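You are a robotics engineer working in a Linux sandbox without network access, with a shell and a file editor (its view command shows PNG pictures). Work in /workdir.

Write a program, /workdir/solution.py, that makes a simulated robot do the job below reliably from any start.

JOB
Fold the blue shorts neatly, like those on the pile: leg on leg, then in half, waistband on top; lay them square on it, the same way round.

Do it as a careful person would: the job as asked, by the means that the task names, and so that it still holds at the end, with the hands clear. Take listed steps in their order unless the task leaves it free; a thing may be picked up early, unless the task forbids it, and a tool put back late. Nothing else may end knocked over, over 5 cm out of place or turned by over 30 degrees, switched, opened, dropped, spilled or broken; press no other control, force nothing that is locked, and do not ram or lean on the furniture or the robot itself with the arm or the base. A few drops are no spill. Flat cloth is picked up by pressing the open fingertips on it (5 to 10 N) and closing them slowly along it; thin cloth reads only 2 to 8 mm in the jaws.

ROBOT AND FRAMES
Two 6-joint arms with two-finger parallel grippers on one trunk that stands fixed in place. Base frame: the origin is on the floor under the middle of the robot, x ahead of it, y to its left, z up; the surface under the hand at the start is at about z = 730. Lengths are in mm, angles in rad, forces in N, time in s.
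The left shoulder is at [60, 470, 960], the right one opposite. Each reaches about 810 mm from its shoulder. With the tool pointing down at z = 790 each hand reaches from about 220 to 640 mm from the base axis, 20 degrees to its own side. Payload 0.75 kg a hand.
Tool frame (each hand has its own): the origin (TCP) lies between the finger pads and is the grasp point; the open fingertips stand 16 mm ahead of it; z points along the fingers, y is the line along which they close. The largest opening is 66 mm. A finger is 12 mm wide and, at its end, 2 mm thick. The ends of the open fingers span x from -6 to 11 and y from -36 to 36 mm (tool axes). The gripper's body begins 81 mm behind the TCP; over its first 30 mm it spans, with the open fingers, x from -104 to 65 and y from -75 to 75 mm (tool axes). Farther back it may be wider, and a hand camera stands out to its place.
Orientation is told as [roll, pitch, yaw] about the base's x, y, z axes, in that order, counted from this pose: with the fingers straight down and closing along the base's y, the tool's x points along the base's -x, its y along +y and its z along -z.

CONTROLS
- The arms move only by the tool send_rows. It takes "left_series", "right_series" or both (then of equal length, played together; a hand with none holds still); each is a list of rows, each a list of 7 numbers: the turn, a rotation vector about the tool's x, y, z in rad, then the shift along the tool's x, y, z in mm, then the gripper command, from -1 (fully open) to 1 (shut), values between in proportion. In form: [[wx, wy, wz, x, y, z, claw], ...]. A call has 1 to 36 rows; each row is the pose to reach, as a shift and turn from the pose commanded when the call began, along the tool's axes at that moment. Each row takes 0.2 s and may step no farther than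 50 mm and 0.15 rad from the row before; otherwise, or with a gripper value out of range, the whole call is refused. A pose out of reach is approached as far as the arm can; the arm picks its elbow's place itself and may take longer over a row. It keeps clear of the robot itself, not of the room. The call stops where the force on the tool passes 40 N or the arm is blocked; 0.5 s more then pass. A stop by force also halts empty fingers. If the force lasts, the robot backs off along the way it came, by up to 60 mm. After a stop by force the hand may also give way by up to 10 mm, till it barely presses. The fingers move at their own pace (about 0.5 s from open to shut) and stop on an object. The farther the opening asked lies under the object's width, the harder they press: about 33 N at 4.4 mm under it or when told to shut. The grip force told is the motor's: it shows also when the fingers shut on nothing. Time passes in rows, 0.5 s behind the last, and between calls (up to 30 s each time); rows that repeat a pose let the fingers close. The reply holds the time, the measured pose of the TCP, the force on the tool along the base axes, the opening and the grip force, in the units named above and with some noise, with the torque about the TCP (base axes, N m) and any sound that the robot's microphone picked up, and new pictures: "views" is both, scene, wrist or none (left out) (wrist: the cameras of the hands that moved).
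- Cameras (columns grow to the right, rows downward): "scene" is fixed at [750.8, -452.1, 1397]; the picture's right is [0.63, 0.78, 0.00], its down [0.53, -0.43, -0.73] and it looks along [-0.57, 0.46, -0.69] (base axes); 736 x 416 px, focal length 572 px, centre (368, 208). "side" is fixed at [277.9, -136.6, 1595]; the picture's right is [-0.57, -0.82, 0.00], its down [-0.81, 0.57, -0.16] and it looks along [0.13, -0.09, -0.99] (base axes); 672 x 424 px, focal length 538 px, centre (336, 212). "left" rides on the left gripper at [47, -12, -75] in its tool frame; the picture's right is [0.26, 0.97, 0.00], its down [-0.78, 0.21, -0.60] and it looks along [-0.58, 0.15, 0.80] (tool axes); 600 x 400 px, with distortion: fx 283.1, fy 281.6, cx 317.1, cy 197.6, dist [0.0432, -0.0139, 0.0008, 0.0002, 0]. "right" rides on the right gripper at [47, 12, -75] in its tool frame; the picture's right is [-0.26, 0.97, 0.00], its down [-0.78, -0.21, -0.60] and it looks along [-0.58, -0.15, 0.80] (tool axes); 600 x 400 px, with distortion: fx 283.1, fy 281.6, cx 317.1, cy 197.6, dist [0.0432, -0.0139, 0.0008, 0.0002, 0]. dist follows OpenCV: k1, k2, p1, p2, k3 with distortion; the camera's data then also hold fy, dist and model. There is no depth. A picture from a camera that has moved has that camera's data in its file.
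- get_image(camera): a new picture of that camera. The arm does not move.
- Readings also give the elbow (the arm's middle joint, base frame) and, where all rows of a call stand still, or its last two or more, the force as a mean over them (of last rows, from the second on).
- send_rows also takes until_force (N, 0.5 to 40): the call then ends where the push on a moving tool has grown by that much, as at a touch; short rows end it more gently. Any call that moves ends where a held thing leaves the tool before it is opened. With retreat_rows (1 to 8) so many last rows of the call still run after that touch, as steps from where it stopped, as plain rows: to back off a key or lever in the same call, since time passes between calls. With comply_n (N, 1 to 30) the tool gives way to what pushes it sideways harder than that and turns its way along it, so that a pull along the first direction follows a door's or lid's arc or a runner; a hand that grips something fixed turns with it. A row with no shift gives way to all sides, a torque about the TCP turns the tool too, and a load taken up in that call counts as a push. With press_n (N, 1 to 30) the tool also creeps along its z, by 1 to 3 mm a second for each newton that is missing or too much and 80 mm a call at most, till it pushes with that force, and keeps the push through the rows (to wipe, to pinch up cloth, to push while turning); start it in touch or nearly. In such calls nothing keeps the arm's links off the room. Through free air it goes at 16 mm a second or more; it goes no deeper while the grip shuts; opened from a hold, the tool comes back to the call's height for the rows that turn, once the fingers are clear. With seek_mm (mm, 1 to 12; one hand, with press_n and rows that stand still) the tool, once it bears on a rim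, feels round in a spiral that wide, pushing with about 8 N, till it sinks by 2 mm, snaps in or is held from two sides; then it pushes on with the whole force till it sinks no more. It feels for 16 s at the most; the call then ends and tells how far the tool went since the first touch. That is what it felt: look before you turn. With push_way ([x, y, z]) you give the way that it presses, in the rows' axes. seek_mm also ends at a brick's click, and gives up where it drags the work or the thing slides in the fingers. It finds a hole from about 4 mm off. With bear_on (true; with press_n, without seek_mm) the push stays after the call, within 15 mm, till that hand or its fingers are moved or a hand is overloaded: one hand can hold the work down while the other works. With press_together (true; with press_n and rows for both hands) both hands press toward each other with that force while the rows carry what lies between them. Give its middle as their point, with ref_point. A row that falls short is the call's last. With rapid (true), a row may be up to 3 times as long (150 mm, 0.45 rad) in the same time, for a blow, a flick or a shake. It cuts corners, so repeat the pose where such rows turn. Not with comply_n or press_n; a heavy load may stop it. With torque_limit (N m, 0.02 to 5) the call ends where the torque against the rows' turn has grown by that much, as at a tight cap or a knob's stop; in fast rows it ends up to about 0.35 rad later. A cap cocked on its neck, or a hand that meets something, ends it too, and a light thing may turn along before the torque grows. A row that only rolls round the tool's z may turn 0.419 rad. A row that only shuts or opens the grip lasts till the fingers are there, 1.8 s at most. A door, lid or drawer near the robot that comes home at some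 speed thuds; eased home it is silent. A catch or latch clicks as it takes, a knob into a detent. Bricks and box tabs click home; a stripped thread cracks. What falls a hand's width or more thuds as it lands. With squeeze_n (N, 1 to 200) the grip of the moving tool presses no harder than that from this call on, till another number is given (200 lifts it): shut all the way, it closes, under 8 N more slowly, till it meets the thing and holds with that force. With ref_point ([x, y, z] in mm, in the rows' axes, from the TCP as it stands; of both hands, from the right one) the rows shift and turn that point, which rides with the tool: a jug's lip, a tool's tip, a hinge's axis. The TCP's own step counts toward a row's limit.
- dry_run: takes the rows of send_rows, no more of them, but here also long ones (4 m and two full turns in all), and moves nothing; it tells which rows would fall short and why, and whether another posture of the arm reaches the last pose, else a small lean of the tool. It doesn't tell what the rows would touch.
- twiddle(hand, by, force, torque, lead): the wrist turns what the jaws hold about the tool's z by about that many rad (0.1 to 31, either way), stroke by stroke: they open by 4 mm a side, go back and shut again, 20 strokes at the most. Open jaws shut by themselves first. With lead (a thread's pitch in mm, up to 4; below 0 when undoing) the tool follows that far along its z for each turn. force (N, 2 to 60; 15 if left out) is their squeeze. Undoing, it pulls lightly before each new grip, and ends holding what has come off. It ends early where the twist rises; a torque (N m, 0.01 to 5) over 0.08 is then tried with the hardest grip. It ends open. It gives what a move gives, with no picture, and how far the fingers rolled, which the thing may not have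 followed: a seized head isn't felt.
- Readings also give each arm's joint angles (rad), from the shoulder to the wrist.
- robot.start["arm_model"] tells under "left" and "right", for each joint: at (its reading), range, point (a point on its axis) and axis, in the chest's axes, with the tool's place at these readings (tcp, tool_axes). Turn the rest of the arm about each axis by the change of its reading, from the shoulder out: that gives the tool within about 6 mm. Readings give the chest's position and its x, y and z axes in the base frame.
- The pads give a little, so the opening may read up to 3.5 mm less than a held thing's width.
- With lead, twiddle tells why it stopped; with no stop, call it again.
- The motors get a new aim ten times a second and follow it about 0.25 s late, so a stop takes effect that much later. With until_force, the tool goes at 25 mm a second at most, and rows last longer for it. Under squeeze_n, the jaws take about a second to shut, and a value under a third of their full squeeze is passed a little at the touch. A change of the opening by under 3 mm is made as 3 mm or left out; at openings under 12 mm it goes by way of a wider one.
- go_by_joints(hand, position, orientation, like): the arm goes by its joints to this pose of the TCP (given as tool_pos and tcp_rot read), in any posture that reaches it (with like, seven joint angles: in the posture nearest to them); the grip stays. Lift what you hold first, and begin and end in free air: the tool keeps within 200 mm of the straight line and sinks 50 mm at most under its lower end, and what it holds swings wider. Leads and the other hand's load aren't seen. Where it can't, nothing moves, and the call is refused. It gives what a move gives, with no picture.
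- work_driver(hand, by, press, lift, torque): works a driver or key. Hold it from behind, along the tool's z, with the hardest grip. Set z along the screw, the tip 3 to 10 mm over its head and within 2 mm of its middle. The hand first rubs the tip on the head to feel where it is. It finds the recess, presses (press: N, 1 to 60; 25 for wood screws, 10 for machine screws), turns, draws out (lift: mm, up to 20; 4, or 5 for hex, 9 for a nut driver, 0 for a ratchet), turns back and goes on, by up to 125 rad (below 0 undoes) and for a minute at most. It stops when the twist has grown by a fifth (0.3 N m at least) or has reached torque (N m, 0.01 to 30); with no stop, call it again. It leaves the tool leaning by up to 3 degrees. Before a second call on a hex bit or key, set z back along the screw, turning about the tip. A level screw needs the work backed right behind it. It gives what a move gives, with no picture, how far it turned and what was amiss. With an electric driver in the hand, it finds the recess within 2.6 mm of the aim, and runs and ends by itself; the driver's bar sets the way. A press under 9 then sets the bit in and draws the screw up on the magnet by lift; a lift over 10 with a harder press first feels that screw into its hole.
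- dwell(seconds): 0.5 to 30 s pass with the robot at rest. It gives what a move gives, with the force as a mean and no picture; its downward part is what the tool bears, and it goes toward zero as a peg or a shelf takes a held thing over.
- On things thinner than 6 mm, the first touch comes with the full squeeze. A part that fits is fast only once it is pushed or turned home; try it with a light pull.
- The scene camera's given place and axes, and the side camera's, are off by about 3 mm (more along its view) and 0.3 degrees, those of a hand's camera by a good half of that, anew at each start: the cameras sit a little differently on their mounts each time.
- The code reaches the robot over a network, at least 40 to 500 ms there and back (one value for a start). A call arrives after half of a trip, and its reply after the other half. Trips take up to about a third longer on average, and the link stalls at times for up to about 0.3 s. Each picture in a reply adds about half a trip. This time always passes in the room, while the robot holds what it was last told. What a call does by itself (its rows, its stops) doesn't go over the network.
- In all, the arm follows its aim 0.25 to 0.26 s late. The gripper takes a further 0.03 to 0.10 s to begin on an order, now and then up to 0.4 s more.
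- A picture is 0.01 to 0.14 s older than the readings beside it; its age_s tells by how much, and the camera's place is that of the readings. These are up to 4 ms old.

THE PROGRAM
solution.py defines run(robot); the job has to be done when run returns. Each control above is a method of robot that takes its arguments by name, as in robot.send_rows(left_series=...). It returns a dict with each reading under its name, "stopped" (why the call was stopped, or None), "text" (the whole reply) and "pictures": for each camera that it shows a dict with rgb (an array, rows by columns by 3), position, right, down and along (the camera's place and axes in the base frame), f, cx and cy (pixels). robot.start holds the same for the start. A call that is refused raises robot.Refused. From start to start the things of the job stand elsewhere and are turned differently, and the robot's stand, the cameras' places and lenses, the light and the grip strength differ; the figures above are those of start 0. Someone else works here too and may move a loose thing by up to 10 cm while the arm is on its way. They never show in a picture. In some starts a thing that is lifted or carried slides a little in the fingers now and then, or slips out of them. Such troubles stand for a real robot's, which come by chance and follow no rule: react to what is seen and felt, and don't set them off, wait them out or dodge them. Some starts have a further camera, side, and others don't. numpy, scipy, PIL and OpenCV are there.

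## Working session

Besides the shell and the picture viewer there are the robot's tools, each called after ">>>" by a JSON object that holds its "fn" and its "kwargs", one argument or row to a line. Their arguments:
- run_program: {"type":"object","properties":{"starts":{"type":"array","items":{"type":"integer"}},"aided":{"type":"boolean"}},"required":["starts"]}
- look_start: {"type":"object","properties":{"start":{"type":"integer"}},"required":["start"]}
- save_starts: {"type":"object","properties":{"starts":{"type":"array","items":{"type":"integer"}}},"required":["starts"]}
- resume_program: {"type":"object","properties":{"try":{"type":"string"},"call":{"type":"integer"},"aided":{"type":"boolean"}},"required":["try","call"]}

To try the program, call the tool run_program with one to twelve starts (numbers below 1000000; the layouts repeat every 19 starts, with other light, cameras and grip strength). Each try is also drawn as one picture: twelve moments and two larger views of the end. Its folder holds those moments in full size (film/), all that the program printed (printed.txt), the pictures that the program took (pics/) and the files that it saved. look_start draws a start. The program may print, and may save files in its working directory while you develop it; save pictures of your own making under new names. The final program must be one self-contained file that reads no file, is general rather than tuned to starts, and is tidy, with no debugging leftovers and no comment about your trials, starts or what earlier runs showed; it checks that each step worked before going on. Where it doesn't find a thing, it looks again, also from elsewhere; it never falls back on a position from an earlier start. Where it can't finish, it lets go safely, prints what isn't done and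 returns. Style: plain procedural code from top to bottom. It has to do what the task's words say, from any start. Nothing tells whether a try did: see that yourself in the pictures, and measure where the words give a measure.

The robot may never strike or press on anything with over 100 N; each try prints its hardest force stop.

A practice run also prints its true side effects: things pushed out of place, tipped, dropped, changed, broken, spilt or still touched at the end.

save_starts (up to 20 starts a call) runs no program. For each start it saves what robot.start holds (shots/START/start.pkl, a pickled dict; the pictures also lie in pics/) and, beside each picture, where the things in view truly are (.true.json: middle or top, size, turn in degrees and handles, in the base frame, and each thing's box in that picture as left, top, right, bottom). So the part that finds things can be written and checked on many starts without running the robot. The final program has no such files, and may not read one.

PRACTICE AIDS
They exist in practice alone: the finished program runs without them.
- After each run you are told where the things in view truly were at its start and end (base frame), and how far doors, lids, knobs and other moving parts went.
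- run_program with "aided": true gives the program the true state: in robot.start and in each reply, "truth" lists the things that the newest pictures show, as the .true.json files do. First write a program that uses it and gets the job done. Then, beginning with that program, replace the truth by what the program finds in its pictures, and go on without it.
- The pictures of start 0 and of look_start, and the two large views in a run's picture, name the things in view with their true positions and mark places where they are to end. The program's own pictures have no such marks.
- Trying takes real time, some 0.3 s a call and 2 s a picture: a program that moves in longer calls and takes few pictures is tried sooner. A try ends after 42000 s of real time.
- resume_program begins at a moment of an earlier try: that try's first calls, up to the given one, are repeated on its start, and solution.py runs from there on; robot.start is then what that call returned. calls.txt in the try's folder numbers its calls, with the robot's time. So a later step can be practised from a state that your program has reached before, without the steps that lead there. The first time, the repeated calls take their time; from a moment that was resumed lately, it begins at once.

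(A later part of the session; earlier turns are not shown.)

View /workdir/pics/s.png

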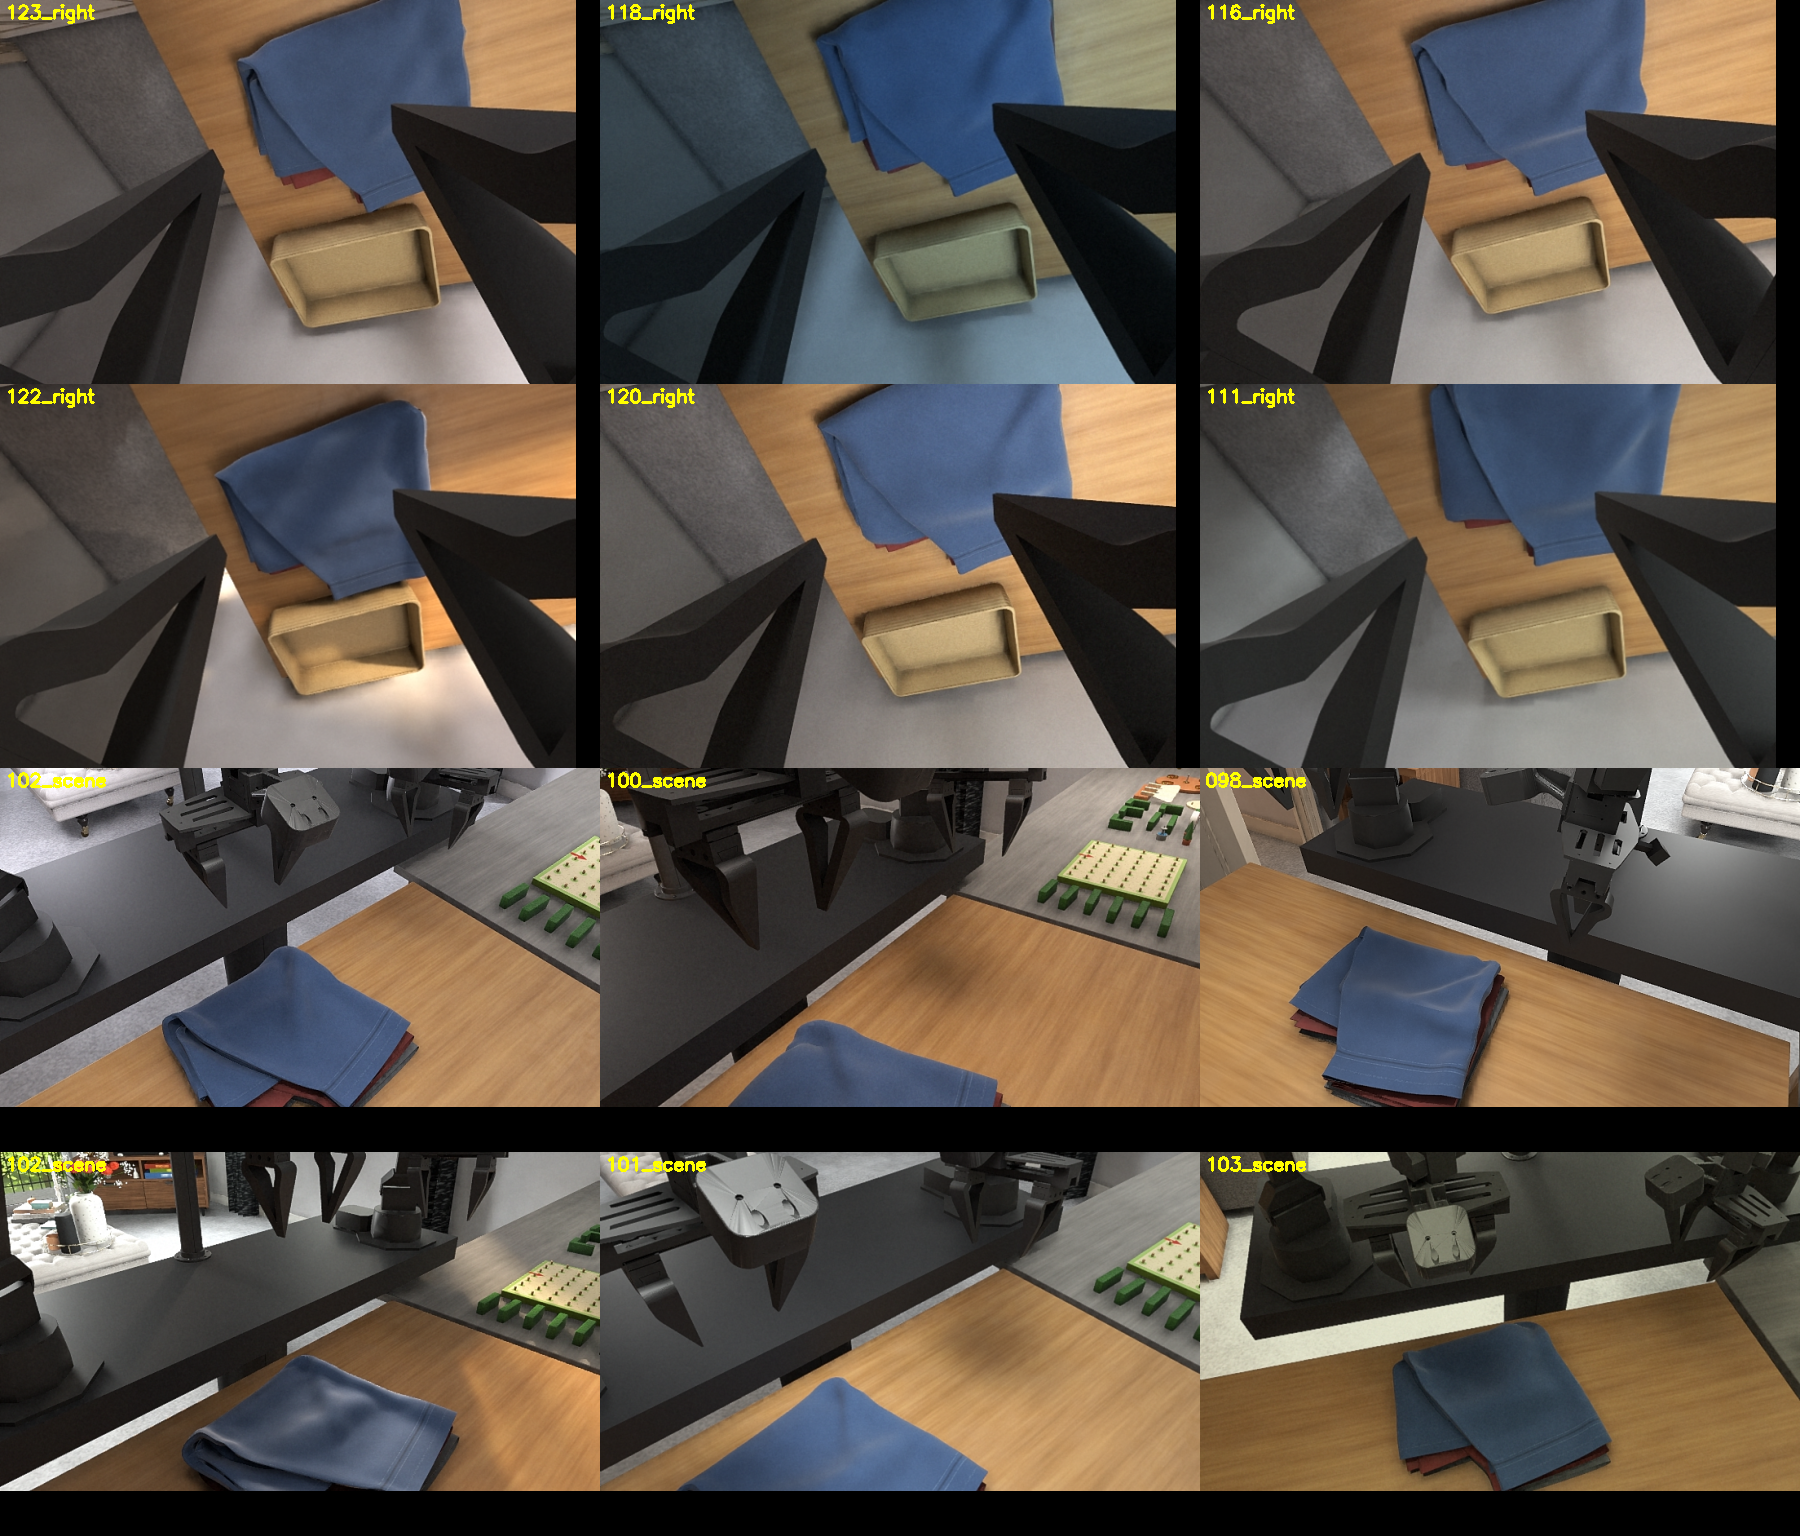

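View /workdir/pics/t.png

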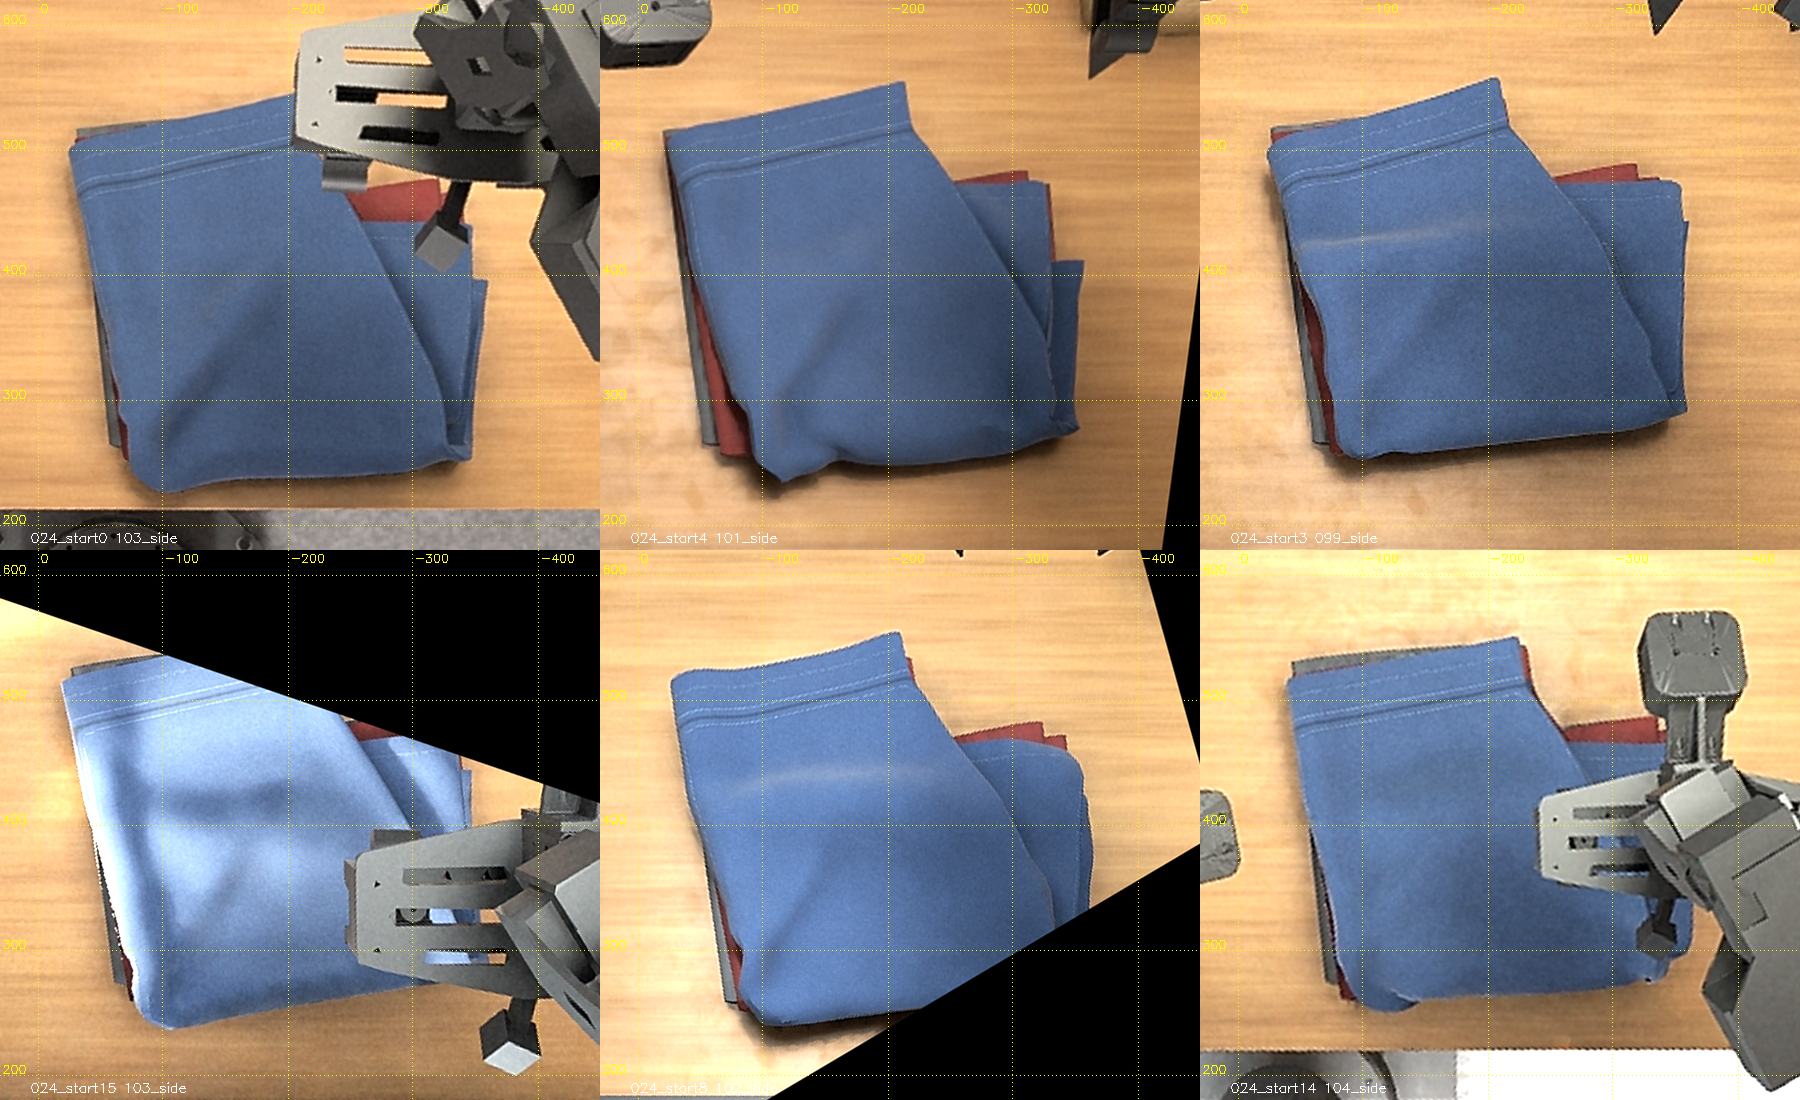

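```bash
cd /workdir && for k in 0 3 15 14; do echo "=== $k"; sed -n '/KEEP fetched/,/KEEP laid/p' runs/024_start$k/log.txt | grep -v "T folded\|settle\|hover\|offsets\|KEEP" | sed 's/ real=[0-9]*//; s/<lay_on_pile//; s/Fz=[-0-9.]* //g' | cut -c1-220 ; done
```

```text
=== 0
[68] touch<pinch<lift_fold_line<lay t=155.7 | l [442 255 734] d=[ 1  1 -6] tilt=4 roll=-3.9 w=56.9/0 | r [445  31 734] d=[4 5 4] tilt=31 roll=4.3 w=55.8/1
      T blue shorts [[225, -21, 756], [228, -28, 732], [699, 91, 734], [704, 96, 749]] neck [699 283 740] top 759.0
[69] shut<pinch<lift_fold_line<lay_ t=158.2 | l [446 230 735] d=[ 5  1 -4] tilt=5 roll=-4.6 w=10.4/32 | r [455  55 734] d=[14  3  4] tilt=32 roll=5.0 w=7.9/12
      T blue shorts [[248, -30, 754], [251, -32, 732], [699, 91, 734], [703, 96, 750]] neck [698 284 739] top 766.0
tips {'left': array([216.3, -58.4]), 'right': array([ 224.5, -233.7])}
[70] lift_fold_line t=160.5 | l [438 230 849] d=[ -8   0 -21] tilt=2 roll=0.8 w=7.6/22 | r [458  52 834] d=[  3  -3 -36] tilt=18 roll=13.5 w=7.2/10
      T blue shorts [[319, -36, 740], [314, -35, 732], [659, 104, 734], [663, 110, 749]] neck [644 298 736] top 875.0
[71] lay_on_pile t=165.3 | l [ 487  -82 1028] d=[-13   2  -6] tilt=48 roll=-37.1 w=6.8/18 | r [ 530 -264 1036] d=[8 0 3] tilt=2 roll=-1.8 w=7.2/10
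      T blue shorts [[488, -349, 900], [527, -352, 877], [527, -227, 798], [558, -213, 803]] neck [510 -39 808] top 1072.0
[73] lead t=167.6 | l [443 -91 930] d=[-8 -1 -2] tilt=32 roll=-27.8 w=6.8/19 | r [ 481 -274  920] d=[  8  -3 -12] tilt=3 roll=-2.6 w=7.2/10
      T blue shorts [[428, -352, 782], [474, -352, 763], [538, -206, 763], [582, -178, 738]] neck [495 -21 758] top 955.0
[75] lead t=170.5 | l [ 313 -111  810] d=[ 3 -2 -2] tilt=13 roll=-12.7 w=6.5/18 | r [ 334 -292  820] d=[ 3 -2  8] tilt=1 roll=0.7 w=7.2/10
      T blue shorts [[412, -358, 752], [465, -350, 764], [535, -208, 763], [571, -194, 765]] neck [496 -21 768] top 854.0
[77] lead t=172.4 | l [ 284 -114  783] d=[5 0 1] tilt=11 roll=-10.3 w=6.5/18 | r [ 306 -291  792] d=[ 4  3 10] tilt=2 roll=1.3 w=7.2/9
      T blue shorts [[408, -359, 754], [450, -351, 765], [532, -209, 764], [553, -206, 776]] neck [497 -23 771] top 826.0
[79] release t=175.2 | l [269 -73 838] d=[ -6   6 -29] tilt=8 roll=-7.4 w=50.4/0 | r [ 302 -332  865] d=[-4 -4 -2] tilt=0 roll=0.1 w=50.0/0
      T blue shorts [[399, -358, 757], [441, -348, 766], [528, -210, 764], [546, -207, 778]] neck [499 -23 768] top 804.0
=== 3
      T blue shorts [[240, -22, 743], [244, -34, 732], [706, 100, 733], [718, 104, 750]] neck [700 291 739] top 757.0
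[68] touch<pinch<lift_fold_line<lay t=130.6 | l [448 259 732] d=[ 1  0 -7] tilt=4 roll=-4.0 w=57.9/0 | r [456  30 739] d=[ 5  6 10] tilt=37 roll=4.6 w=54.6/0
      T blue shorts [[241, -22, 743], [244, -34, 732], [706, 100, 733], [718, 104, 750]] neck [700 291 739] top 756.0
[69] shut<pinch<lift_fold_line<lay_ t=132.4 | l [454 234 734] d=[ 7  0 -6] tilt=5 roll=-4.6 w=6.3/12 | r [462  54 741] d=[11  5 13] tilt=37 roll=5.4 w=6.9/15
      T blue shorts [[255, -17, 742], [260, -30, 732], [706, 100, 733], [717, 103, 750]] neck [702 291 738] top 771.0
tips {'left': array([218.1, -56.1]), 'right': array([ 222.2, -237.1])}
[70] lift_fold_line t=134.6 | l [451 236 849] d=[ -4   2 -21] tilt=2 roll=1.4 w=4.2/30 | r [456  54 838] d=[ -6   0 -32] tilt=21 roll=16.1 w=6.9/14
      T blue shorts [[315, -22, 740], [314, -31, 732], [671, 107, 734], [676, 110, 749]] neck [661 300 737] top 877.0
[71] lay_on_pile t=138.7 | l [ 506  -81 1020] d=[  0  -1 -12] tilt=48 roll=-35.5 w=4.2/30 | r [ 521 -257 1032] d=[-10   8   0] tilt=3 roll=2.8 w=6.6/14
      T blue shorts [[516, -348, 899], [538, -351, 881], [545, -213, 779], [576, -201, 788]] neck [513 -29 798] top 1068.0
[73] lead t=140.5 | l [478 -85 923] d=[ 2  0 -9] tilt=35 roll=-27.8 w=4.2/30 | r [ 493 -266  920] d=[ -9   4 -12] tilt=3 roll=2.1 w=6.6/14
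      T blue shorts [[471, -348, 783], [496, -353, 764], [546, -203, 764], [602, -159, 738]] neck [494 -23 752] top 956.0
[75] lead t=142.8 | l [ 338 -111  797] d=[ 7 -1  0] tilt=16 roll=-15.5 w=3.9/30 | r [ 358 -293  802] d=[2 3 5] tilt=1 roll=-0.6 w=6.6/13
      T blue shorts [[449, -356, 761], [492, -353, 763], [542, -206, 764], [586, -181, 749]] neck [495 -21 756] top 838.0
[77] lead t=144.2 | l [ 291 -120  780] d=[ 5 -1  2] tilt=12 roll=-12.1 w=4.2/30 | r [ 317 -301  782] d=[5 3 4] tilt=1 roll=0.2 w=6.9/14
      T blue shorts [[448, -357, 762], [474, -358, 766], [538, -208, 764], [558, -205, 777]] neck [497 -23 771] top 818.0
[79] release t=146.3 | l [274 -81 834] d=[ -6   3 -29] tilt=9 roll=-9.1 w=49.5/0 | r [ 313 -337  861] d=[-5  2 -2] tilt=0 roll=-0.0 w=49.5/0
      T blue shorts [[447, -356, 762], [474, -357, 765], [537, -208, 764], [556, -205, 778]] neck [497 -23 768] top 805.0
=== 15
[70] touch<pinch<lift_fold_line<lay t=152.9 | l [445 259 729] d=[  0   0 -10] tilt=5 roll=-5.2 w=46.0/0 | r [451  29 736] d=[4 6 6] tilt=32 roll=5.3 w=45.6/0
      T blue shorts [[236, -20, 744], [245, -32, 732], [704, 101, 733], [713, 98, 749]] neck [703 288 742] top 756.0
[71] shut<pinch<lift_fold_line<lay_ t=155.2 | l [451 239 729] d=[  5   0 -10] tilt=6 roll=-5.7 w=7.8/18 | r [458  47 737] d=[11  4  7] tilt=32 roll=6.1 w=8.4/21
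      T blue shorts [[251, -21, 744], [261, -33, 732], [704, 101, 733], [712, 98, 749]] neck [706 288 741] top 764.0
tips {'left': array([215.9, -52.2]), 'right': array([ 221.8, -243.8])}
[72] lift_fold_line t=157.5 | l [448 239 852] d=[ -2   0 -18] tilt=2 roll=1.3 w=7.6/18 | r [454  49 842] d=[ -4   2 -28] tilt=17 roll=13.3 w=7.2/17
      T blue shorts [[314, -14, 744], [318, -23, 732], [667, 115, 733], [675, 113, 747]] neck [658 305 739] top 882.0
[73] lay_on_pile t=162.0 | l [ 495  -84 1025] d=[-2 -9 -9] tilt=47 roll=-36.4 w=7.0/16 | r [ 517 -262 1038] d=[-7  9  4] tilt=2 roll=0.6 w=7.2/17
      T blue shorts [[487, -338, 887], [509, -339, 868], [533, -210, 783], [570, -214, 800]] neck [547 -34 807] top 1067.0
[75] lead t=164.1 | l [450 -90 929] d=[ 2 -6 -3] tilt=33 roll=-27.5 w=7.0/16 | r [ 470 -272  926] d=[-5  7 -6] tilt=3 roll=0.1 w=7.2/17
      T blue shorts [[437, -343, 772], [462, -333, 763], [539, -197, 763], [594, -181, 738]] neck [512 -12 751] top 954.0
[77] lead t=166.8 | l [ 309 -102  807] d=[ 2  4 -5] tilt=11 roll=-10.6 w=6.8/15 | r [ 332 -301  818] d=[-2  1  6] tilt=1 roll=-0.6 w=7.2/17
      T blue shorts [[442, -343, 763], [464, -334, 763], [535, -199, 764], [574, -198, 764]] neck [518 -12 768] top 846.0
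[79] lead t=168.6 | l [ 279 -111  782] d=[2 1 0] tilt=10 roll=-10.1 w=6.8/15 | r [ 309 -306  793] d=[ 5  2 11] tilt=2 roll=0.6 w=7.2/16
      T blue shorts [[443, -343, 763], [470, -336, 764], [536, -199, 764], [560, -211, 773]] neck [514 -20 777] top 822.0
[81] release t=171.2 | l [266 -75 840] d=[ -5   2 -27] tilt=8 roll=-7.4 w=49.6/0 | r [ 307 -342  864] d=[-4  0 -3] tilt=0 roll=0.1 w=50.2/0
      T blue shorts [[443, -343, 763], [470, -336, 764], [536, -199, 764], [559, -211, 774]] neck [515 -19 776] top 803.0
=== 14
[68] touch<pinch<lift_fold_line<lay t=164.6 | l [437 253 732] d=[ 1 -1 -7] tilt=5 roll=-4.5 w=50.2/1 | r [446  21 735] d=[5 3 2] tilt=22 roll=5.1 w=49.0/0
      T blue shorts [[228, -30, 758], [237, -45, 732], [701, 89, 734], [704, 92, 750]] neck [696 280 741] top 762.0
[69] shut<pinch<lift_fold_line<lay_ t=167.2 | l [444 231 734] d=[ 7 -1 -6] tilt=5 roll=-5.3 w=8.6/6 | r [455  42 736] d=[14  2  2] tilt=23 roll=5.6 w=8.0/16
      T blue shorts [[241, -26, 758], [252, -43, 732], [701, 90, 734], [704, 93, 751]] neck [694 283 740] top 764.0
tips {'left': array([217.7, -49.1]), 'right': array([ 225.5, -237.9])}
[70] lift_fold_line t=169.3 | l [439 234 847] d=[ -5   3 -23] tilt=2 roll=1.5 w=4.0/23 | r [456  40 838] d=[  1  -2 -32] tilt=16 roll=12.1 w=7.8/16
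      T blue shorts [[287, -27, 749], [304, -44, 732], [669, 107, 734], [671, 110, 749]] neck [647 298 738] top 876.0
[71] lay_on_pile t=174.3 | l [ 502  -91 1020] d=[ -2  -6 -12] tilt=49 roll=-35.9 w=3.8/23 | r [ 531 -271 1026] d=[ 4  8 -6] tilt=1 roll=-0.3 w=7.6/15
      T blue shorts [[439, -333, 874], [499, -364, 859], [538, -228, 774], [574, -221, 793]] neck [540 -44 801] top 1052.0
[73] lead t=176.8 | l [454 -97 925] d=[ 0 -5 -7] tilt=34 roll=-27.5 w=3.8/23 | r [ 482 -282  920] d=[  5   4 -12] tilt=1 roll=-0.5 w=7.6/15
      T blue shorts [[395, -335, 766], [479, -358, 763], [533, -224, 764], [586, -193, 739]] neck [510 -35 757] top 950.0
[75] lead t=179.9 | l [ 317 -109  812] d=[5 2 0] tilt=14 roll=-13.7 w=3.8/23 | r [ 336 -306  816] d=[ 0 -1  4] tilt=1 roll=-0.6 w=7.6/15
      T blue shorts [[402, -347, 767], [480, -363, 763], [526, -229, 764], [575, -210, 760]] neck [512 -35 765] top 842.0
[77] lead t=182.1 | l [ 285 -113  780] d=[ 2  3 -2] tilt=11 roll=-10.4 w=3.8/23 | r [ 312 -306  793] d=[ 6  3 11] tilt=2 roll=0.5 w=7.6/15
      T blue shorts [[396, -349, 763], [463, -367, 763], [517, -235, 764], [557, -224, 772]] neck [513 -40 770] top 820.0
[79] release t=185.2 | l [271 -61 837] d=[ -5   5 -30] tilt=8 roll=-8.0 w=55.7/0 | r [ 309 -358  866] d=[-4  1 -1] tilt=0 roll=0.2 w=55.9/0
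      T blue shorts [[396, -349, 763], [463, -367, 763], [517, -235, 764], [551, -221, 775]] neck [513 -38 769] top 805.0
```

```bash
cd /workdir && for k in 15 14 0 4; do echo "=== $k"; sed -n '/KEEP measured/,$p' runs/024_start$k/log.txt | grep -v "T blue\|OVER\|SEEN\|KEEP\|shoot\|hover mis" | sed 's/ real=[0-9]*//; s/<lay_on_pile//' | cut -c1-200 ; done
```

```text
=== 15
[86] hover<slide t=180.5 | l [353 -88 802] d=[-5  3 -1] tilt=15 roll=-0.2 Fz=1.1 w=49.6/0 | r [ 393 -276  813] d=[ 4  3 10] tilt=2 roll=0.1 Fz=3.0 w=50.2/0
[87] settle<slide t=182.6 | l [356 -93 802] d=[-2 -1 -1] tilt=16 roll=-0.1 Fz=0.8 w=49.6/0 | r [ 390 -278  807] d=[1 0 4] tilt=0 roll=0.2 Fz=4.2 w=50.2/0
[88] touch<slide t=184.5 | l [358 -98 769] d=[  1  -7 -11] tilt=17 roll=-0.2 Fz=7.0 w=49.6/0 | r [ 390 -278  779] d=[ 1  1 -7] tilt=0 roll=0.2 Fz=2.9 w=50.2/0
[89] touch<slide t=185.9 | r [ 390 -277  774] d=[  1   1 -12] tilt=0 roll=0.2 Fz=2.5 w=50.2/0
[90] touch<slide t=187.3 | r [ 391 -277  770] d=[  2   1 -16] tilt=0 roll=0.1 Fz=5.9 w=50.2/0
[91] slide t=188.6 | l [365 -91 769] d=[ -5 -14 -12] tilt=16 roll=-0.6 Fz=4.0 w=49.8/1 | r [ 400 -270  769] d=[ -1  -1 -17] tilt=0 roll=0.1 Fz=9.7 w=50.2/0
[92] release<slide t=190.4 | l [367 -82 818] d=[ -3  -5 -25] tilt=12 roll=-0.1 Fz=-4.7 w=49.6/0 | r [ 394 -271  833] d=[ -7  -2 -16] tilt=2 roll=0.1 Fz=-3.5 w=50.2/0
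[97] return_pile t=200.2 | l [ 348  323 1047] d=[ 8 -7  7] tilt=2 roll=-0.0 Fz=0.7 w=63.4/0 | r [407 -11 737] d=[ 3 -5 -2] tilt=3 roll=0.2 Fz=3.3 w=66.0/0
[98] settle<return_pile t=202.0 | r [406  -2 738] d=[ 1  3 -1] tilt=3 roll=-0.2 Fz=1.5 w=66.0/0
[99] settle<return_pile t=203.7 | r [405  -7 740] d=[ 0 -2  1] tilt=2 roll=0.0 Fz=1.1 w=66.0/0
[100] return_pile t=209.1 | r [ 411 -485  733] d=[-11   6  -4] tilt=27 roll=0.4 Fz=-4.7 w=66.0/0
      T folded grey [442.0, -656.0, 738.0] 1.0
      T folded red  [449.0, -655.0, 754.0] 3.0
[101] return_pile t=210.9 | r [ 411 -442  892] d=[-11  -1  -8] tilt=27 roll=0.9 Fz=-3.7 w=66.0/0
=== 14
[84] return_pile t=197.6 | l [ 337  330 1036] d=[-3  0 -4] tilt=3 roll=-0.2 Fz=1.6 w=64.6/0 | r [387 -23 745] d=[ 2 -3  6] tilt=10 roll=-0.5 Fz=1.7 w=65.7/0
[85] settle<return_pile t=199.4 | r [386 -15 745] d=[1 5 6] tilt=10 roll=-0.5 Fz=2.9 w=65.7/0
[86] settle<return_pile t=201.3 | r [385 -19 741] d=[0 1 2] tilt=11 roll=0.1 Fz=1.4 w=65.7/0
[87] return_pile t=206.9 | r [ 474 -451  732] d=[-4  4 -5] tilt=27 roll=-1.5 Fz=5.3 w=65.7/0
      T folded grey [405.0, -612.0, 738.0] -8.0
      T folded red  [412.0, -618.0, 754.0] -6.0
[88] return_pile t=208.8 | r [ 479 -408  880] d=[ -6  -3 -20] tilt=28 roll=0.2 Fz=-4.0 w=65.7/0
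=== 0
[84] hover<slide t=184.8 | l [358 -89 801] d=[-2  0 -2] tilt=15 roll=0.1 Fz=1.2 w=49.7/0 | r [ 388 -274  813] d=[ 2  3 10] tilt=2 roll=-0.1 Fz=2.2 w=50.0/0
[85] settle<slide t=187.0 | r [ 386 -276  806] d=[1 1 3] tilt=0 roll=0.0 Fz=3.1 w=50.0/0
[86] touch<slide t=189.0 | l [361 -94 773] d=[ 1 -5 -7] tilt=16 roll=0.1 Fz=7.6 w=49.7/0 | r [ 386 -276  778] d=[ 0  1 -8] tilt=0 roll=0.2 Fz=2.4 w=50.0/0
[87] touch<slide t=190.5 | r [ 386 -276  773] d=[  0   1 -13] tilt=0 roll=0.2 Fz=4.0 w=50.0/0
[88] touch<slide t=191.9 | r [ 386 -276  768] d=[  1   2 -18] tilt=0 roll=0.4 Fz=5.3 w=50.0/0
[89] slide t=193.3 | l [364 -91 772] d=[ -7 -16  -8] tilt=15 roll=-0.4 Fz=7.3 w=50.0/1 | r [ 393 -270  767] d=[ -4  -2 -19] tilt=1 roll=0.2 Fz=11.2 w=50.0/0
[90] release<slide t=195.1 | l [369 -78 821] d=[ -2  -3 -25] tilt=11 roll=-0.0 Fz=-4.8 w=49.7/0 | r [ 390 -272  831] d=[ -8  -4 -15] tilt=3 roll=-0.1 Fz=-3.9 w=50.0/0
[95] return_pile t=205.4 | l [ 341  322 1038] d=[ 1 -8 -2] tilt=1 roll=1.0 Fz=0.4 w=65.9/0 | r [363 -11 734] d=[-3  0 -5] tilt=11 roll=-0.6 Fz=1.6 w=63.7/0
[96] settle<return_pile t=207.2 | r [364  -7 740] d=[-2  4  1] tilt=12 roll=-0.5 Fz=1.8 w=63.7/0
[97] settle<return_pile t=209.1 | r [366 -14 734] d=[ 0 -3 -5] tilt=12 roll=0.5 Fz=0.9 w=63.7/0
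[98] settle<return_pile t=210.9 | r [366 -11 734] d=[ 0  0 -5] tilt=12 roll=0.2 Fz=-0.6 w=63.7/0
[99] return_pile t=216.3 | r [ 471 -448  737] d=[-1  5  0] tilt=27 roll=2.5 Fz=-4.1 w=63.7/0
      T folded grey [480.0, -612.0, 738.0] 3.0
      T folded red  [486.0, -613.0, 754.0] 6.0
[100] return_pile t=218.1 | r [ 469 -405  895] d=[ 0 -2 -5] tilt=28 roll=2.6 Fz=-3.4 w=63.7/0
=== 4
[84] hover t=186.3 | l [274 -97 806] d=[-5  4 -7] tilt=33 roll=-5.0 Fz=2.7 w=49.8/0 | r [ 313 -291  825] d=[ 4  3 12] tilt=2 roll=0.8 Fz=3.1 w=49.8/0
[85] touch t=188.8 | l [ 280 -105  785] d=[ 1 -4 15] tilt=34 roll=-7.5 Fz=13.9 w=49.8/0 | r [ 313 -290  784] d=[4 4 2] tilt=2 roll=0.8 Fz=3.4 w=49.8/0
[86] touch t=190.3 | r [ 313 -290  779] d=[ 4  4 -3] tilt=2 roll=1.0 Fz=2.8 w=49.8/0
[87] touch t=191.7 | r [ 314 -290  774] d=[ 4  4 -8] tilt=2 roll=1.0 Fz=4.2 w=49.8/0
[88] touch t=193.3 | r [ 313 -290  773] d=[ 4  4 -9] tilt=2 roll=1.0 Fz=5.1 w=50.2/0
[89] release t=195.1 | l [274 -95 828] d=[ -5   6 -25] tilt=33 roll=-3.4 Fz=-3.4 w=49.8/0 | r [ 307 -295  844] d=[-3 -1 -8] tilt=0 roll=-0.2 Fz=-4.9 w=49.8/0
[94] return_pile t=207.1 | l [ 337  325 1048] d=[-3 -5  8] tilt=1 roll=0.4 Fz=1.8 w=66.1/0 | r [426  -3 736] d=[ 0 -3 -3] tilt=4 roll=-1.2 Fz=2.2 w=65.0/0
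[95] settle<return_pile t=209.1 | r [426   0 737] d=[ 0  0 -2] tilt=5 roll=-0.2 Fz=1.9 w=65.0/0
[96] return_pile t=213.6 | r [ 415 -304  739] d=[ 3 12  2] tilt=26 roll=-0.7 Fz=2.6 w=65.0/1
      T folded grey [389.0, -470.0, 738.0] 5.0
      T folded red  [395.0, -473.0, 754.0] 8.0
[97] return_pile t=215.4 | r [ 411 -263  890] d=[  1   2 -10] tilt=28 roll=0.5 Fz=-4.0 w=65.0/0
```

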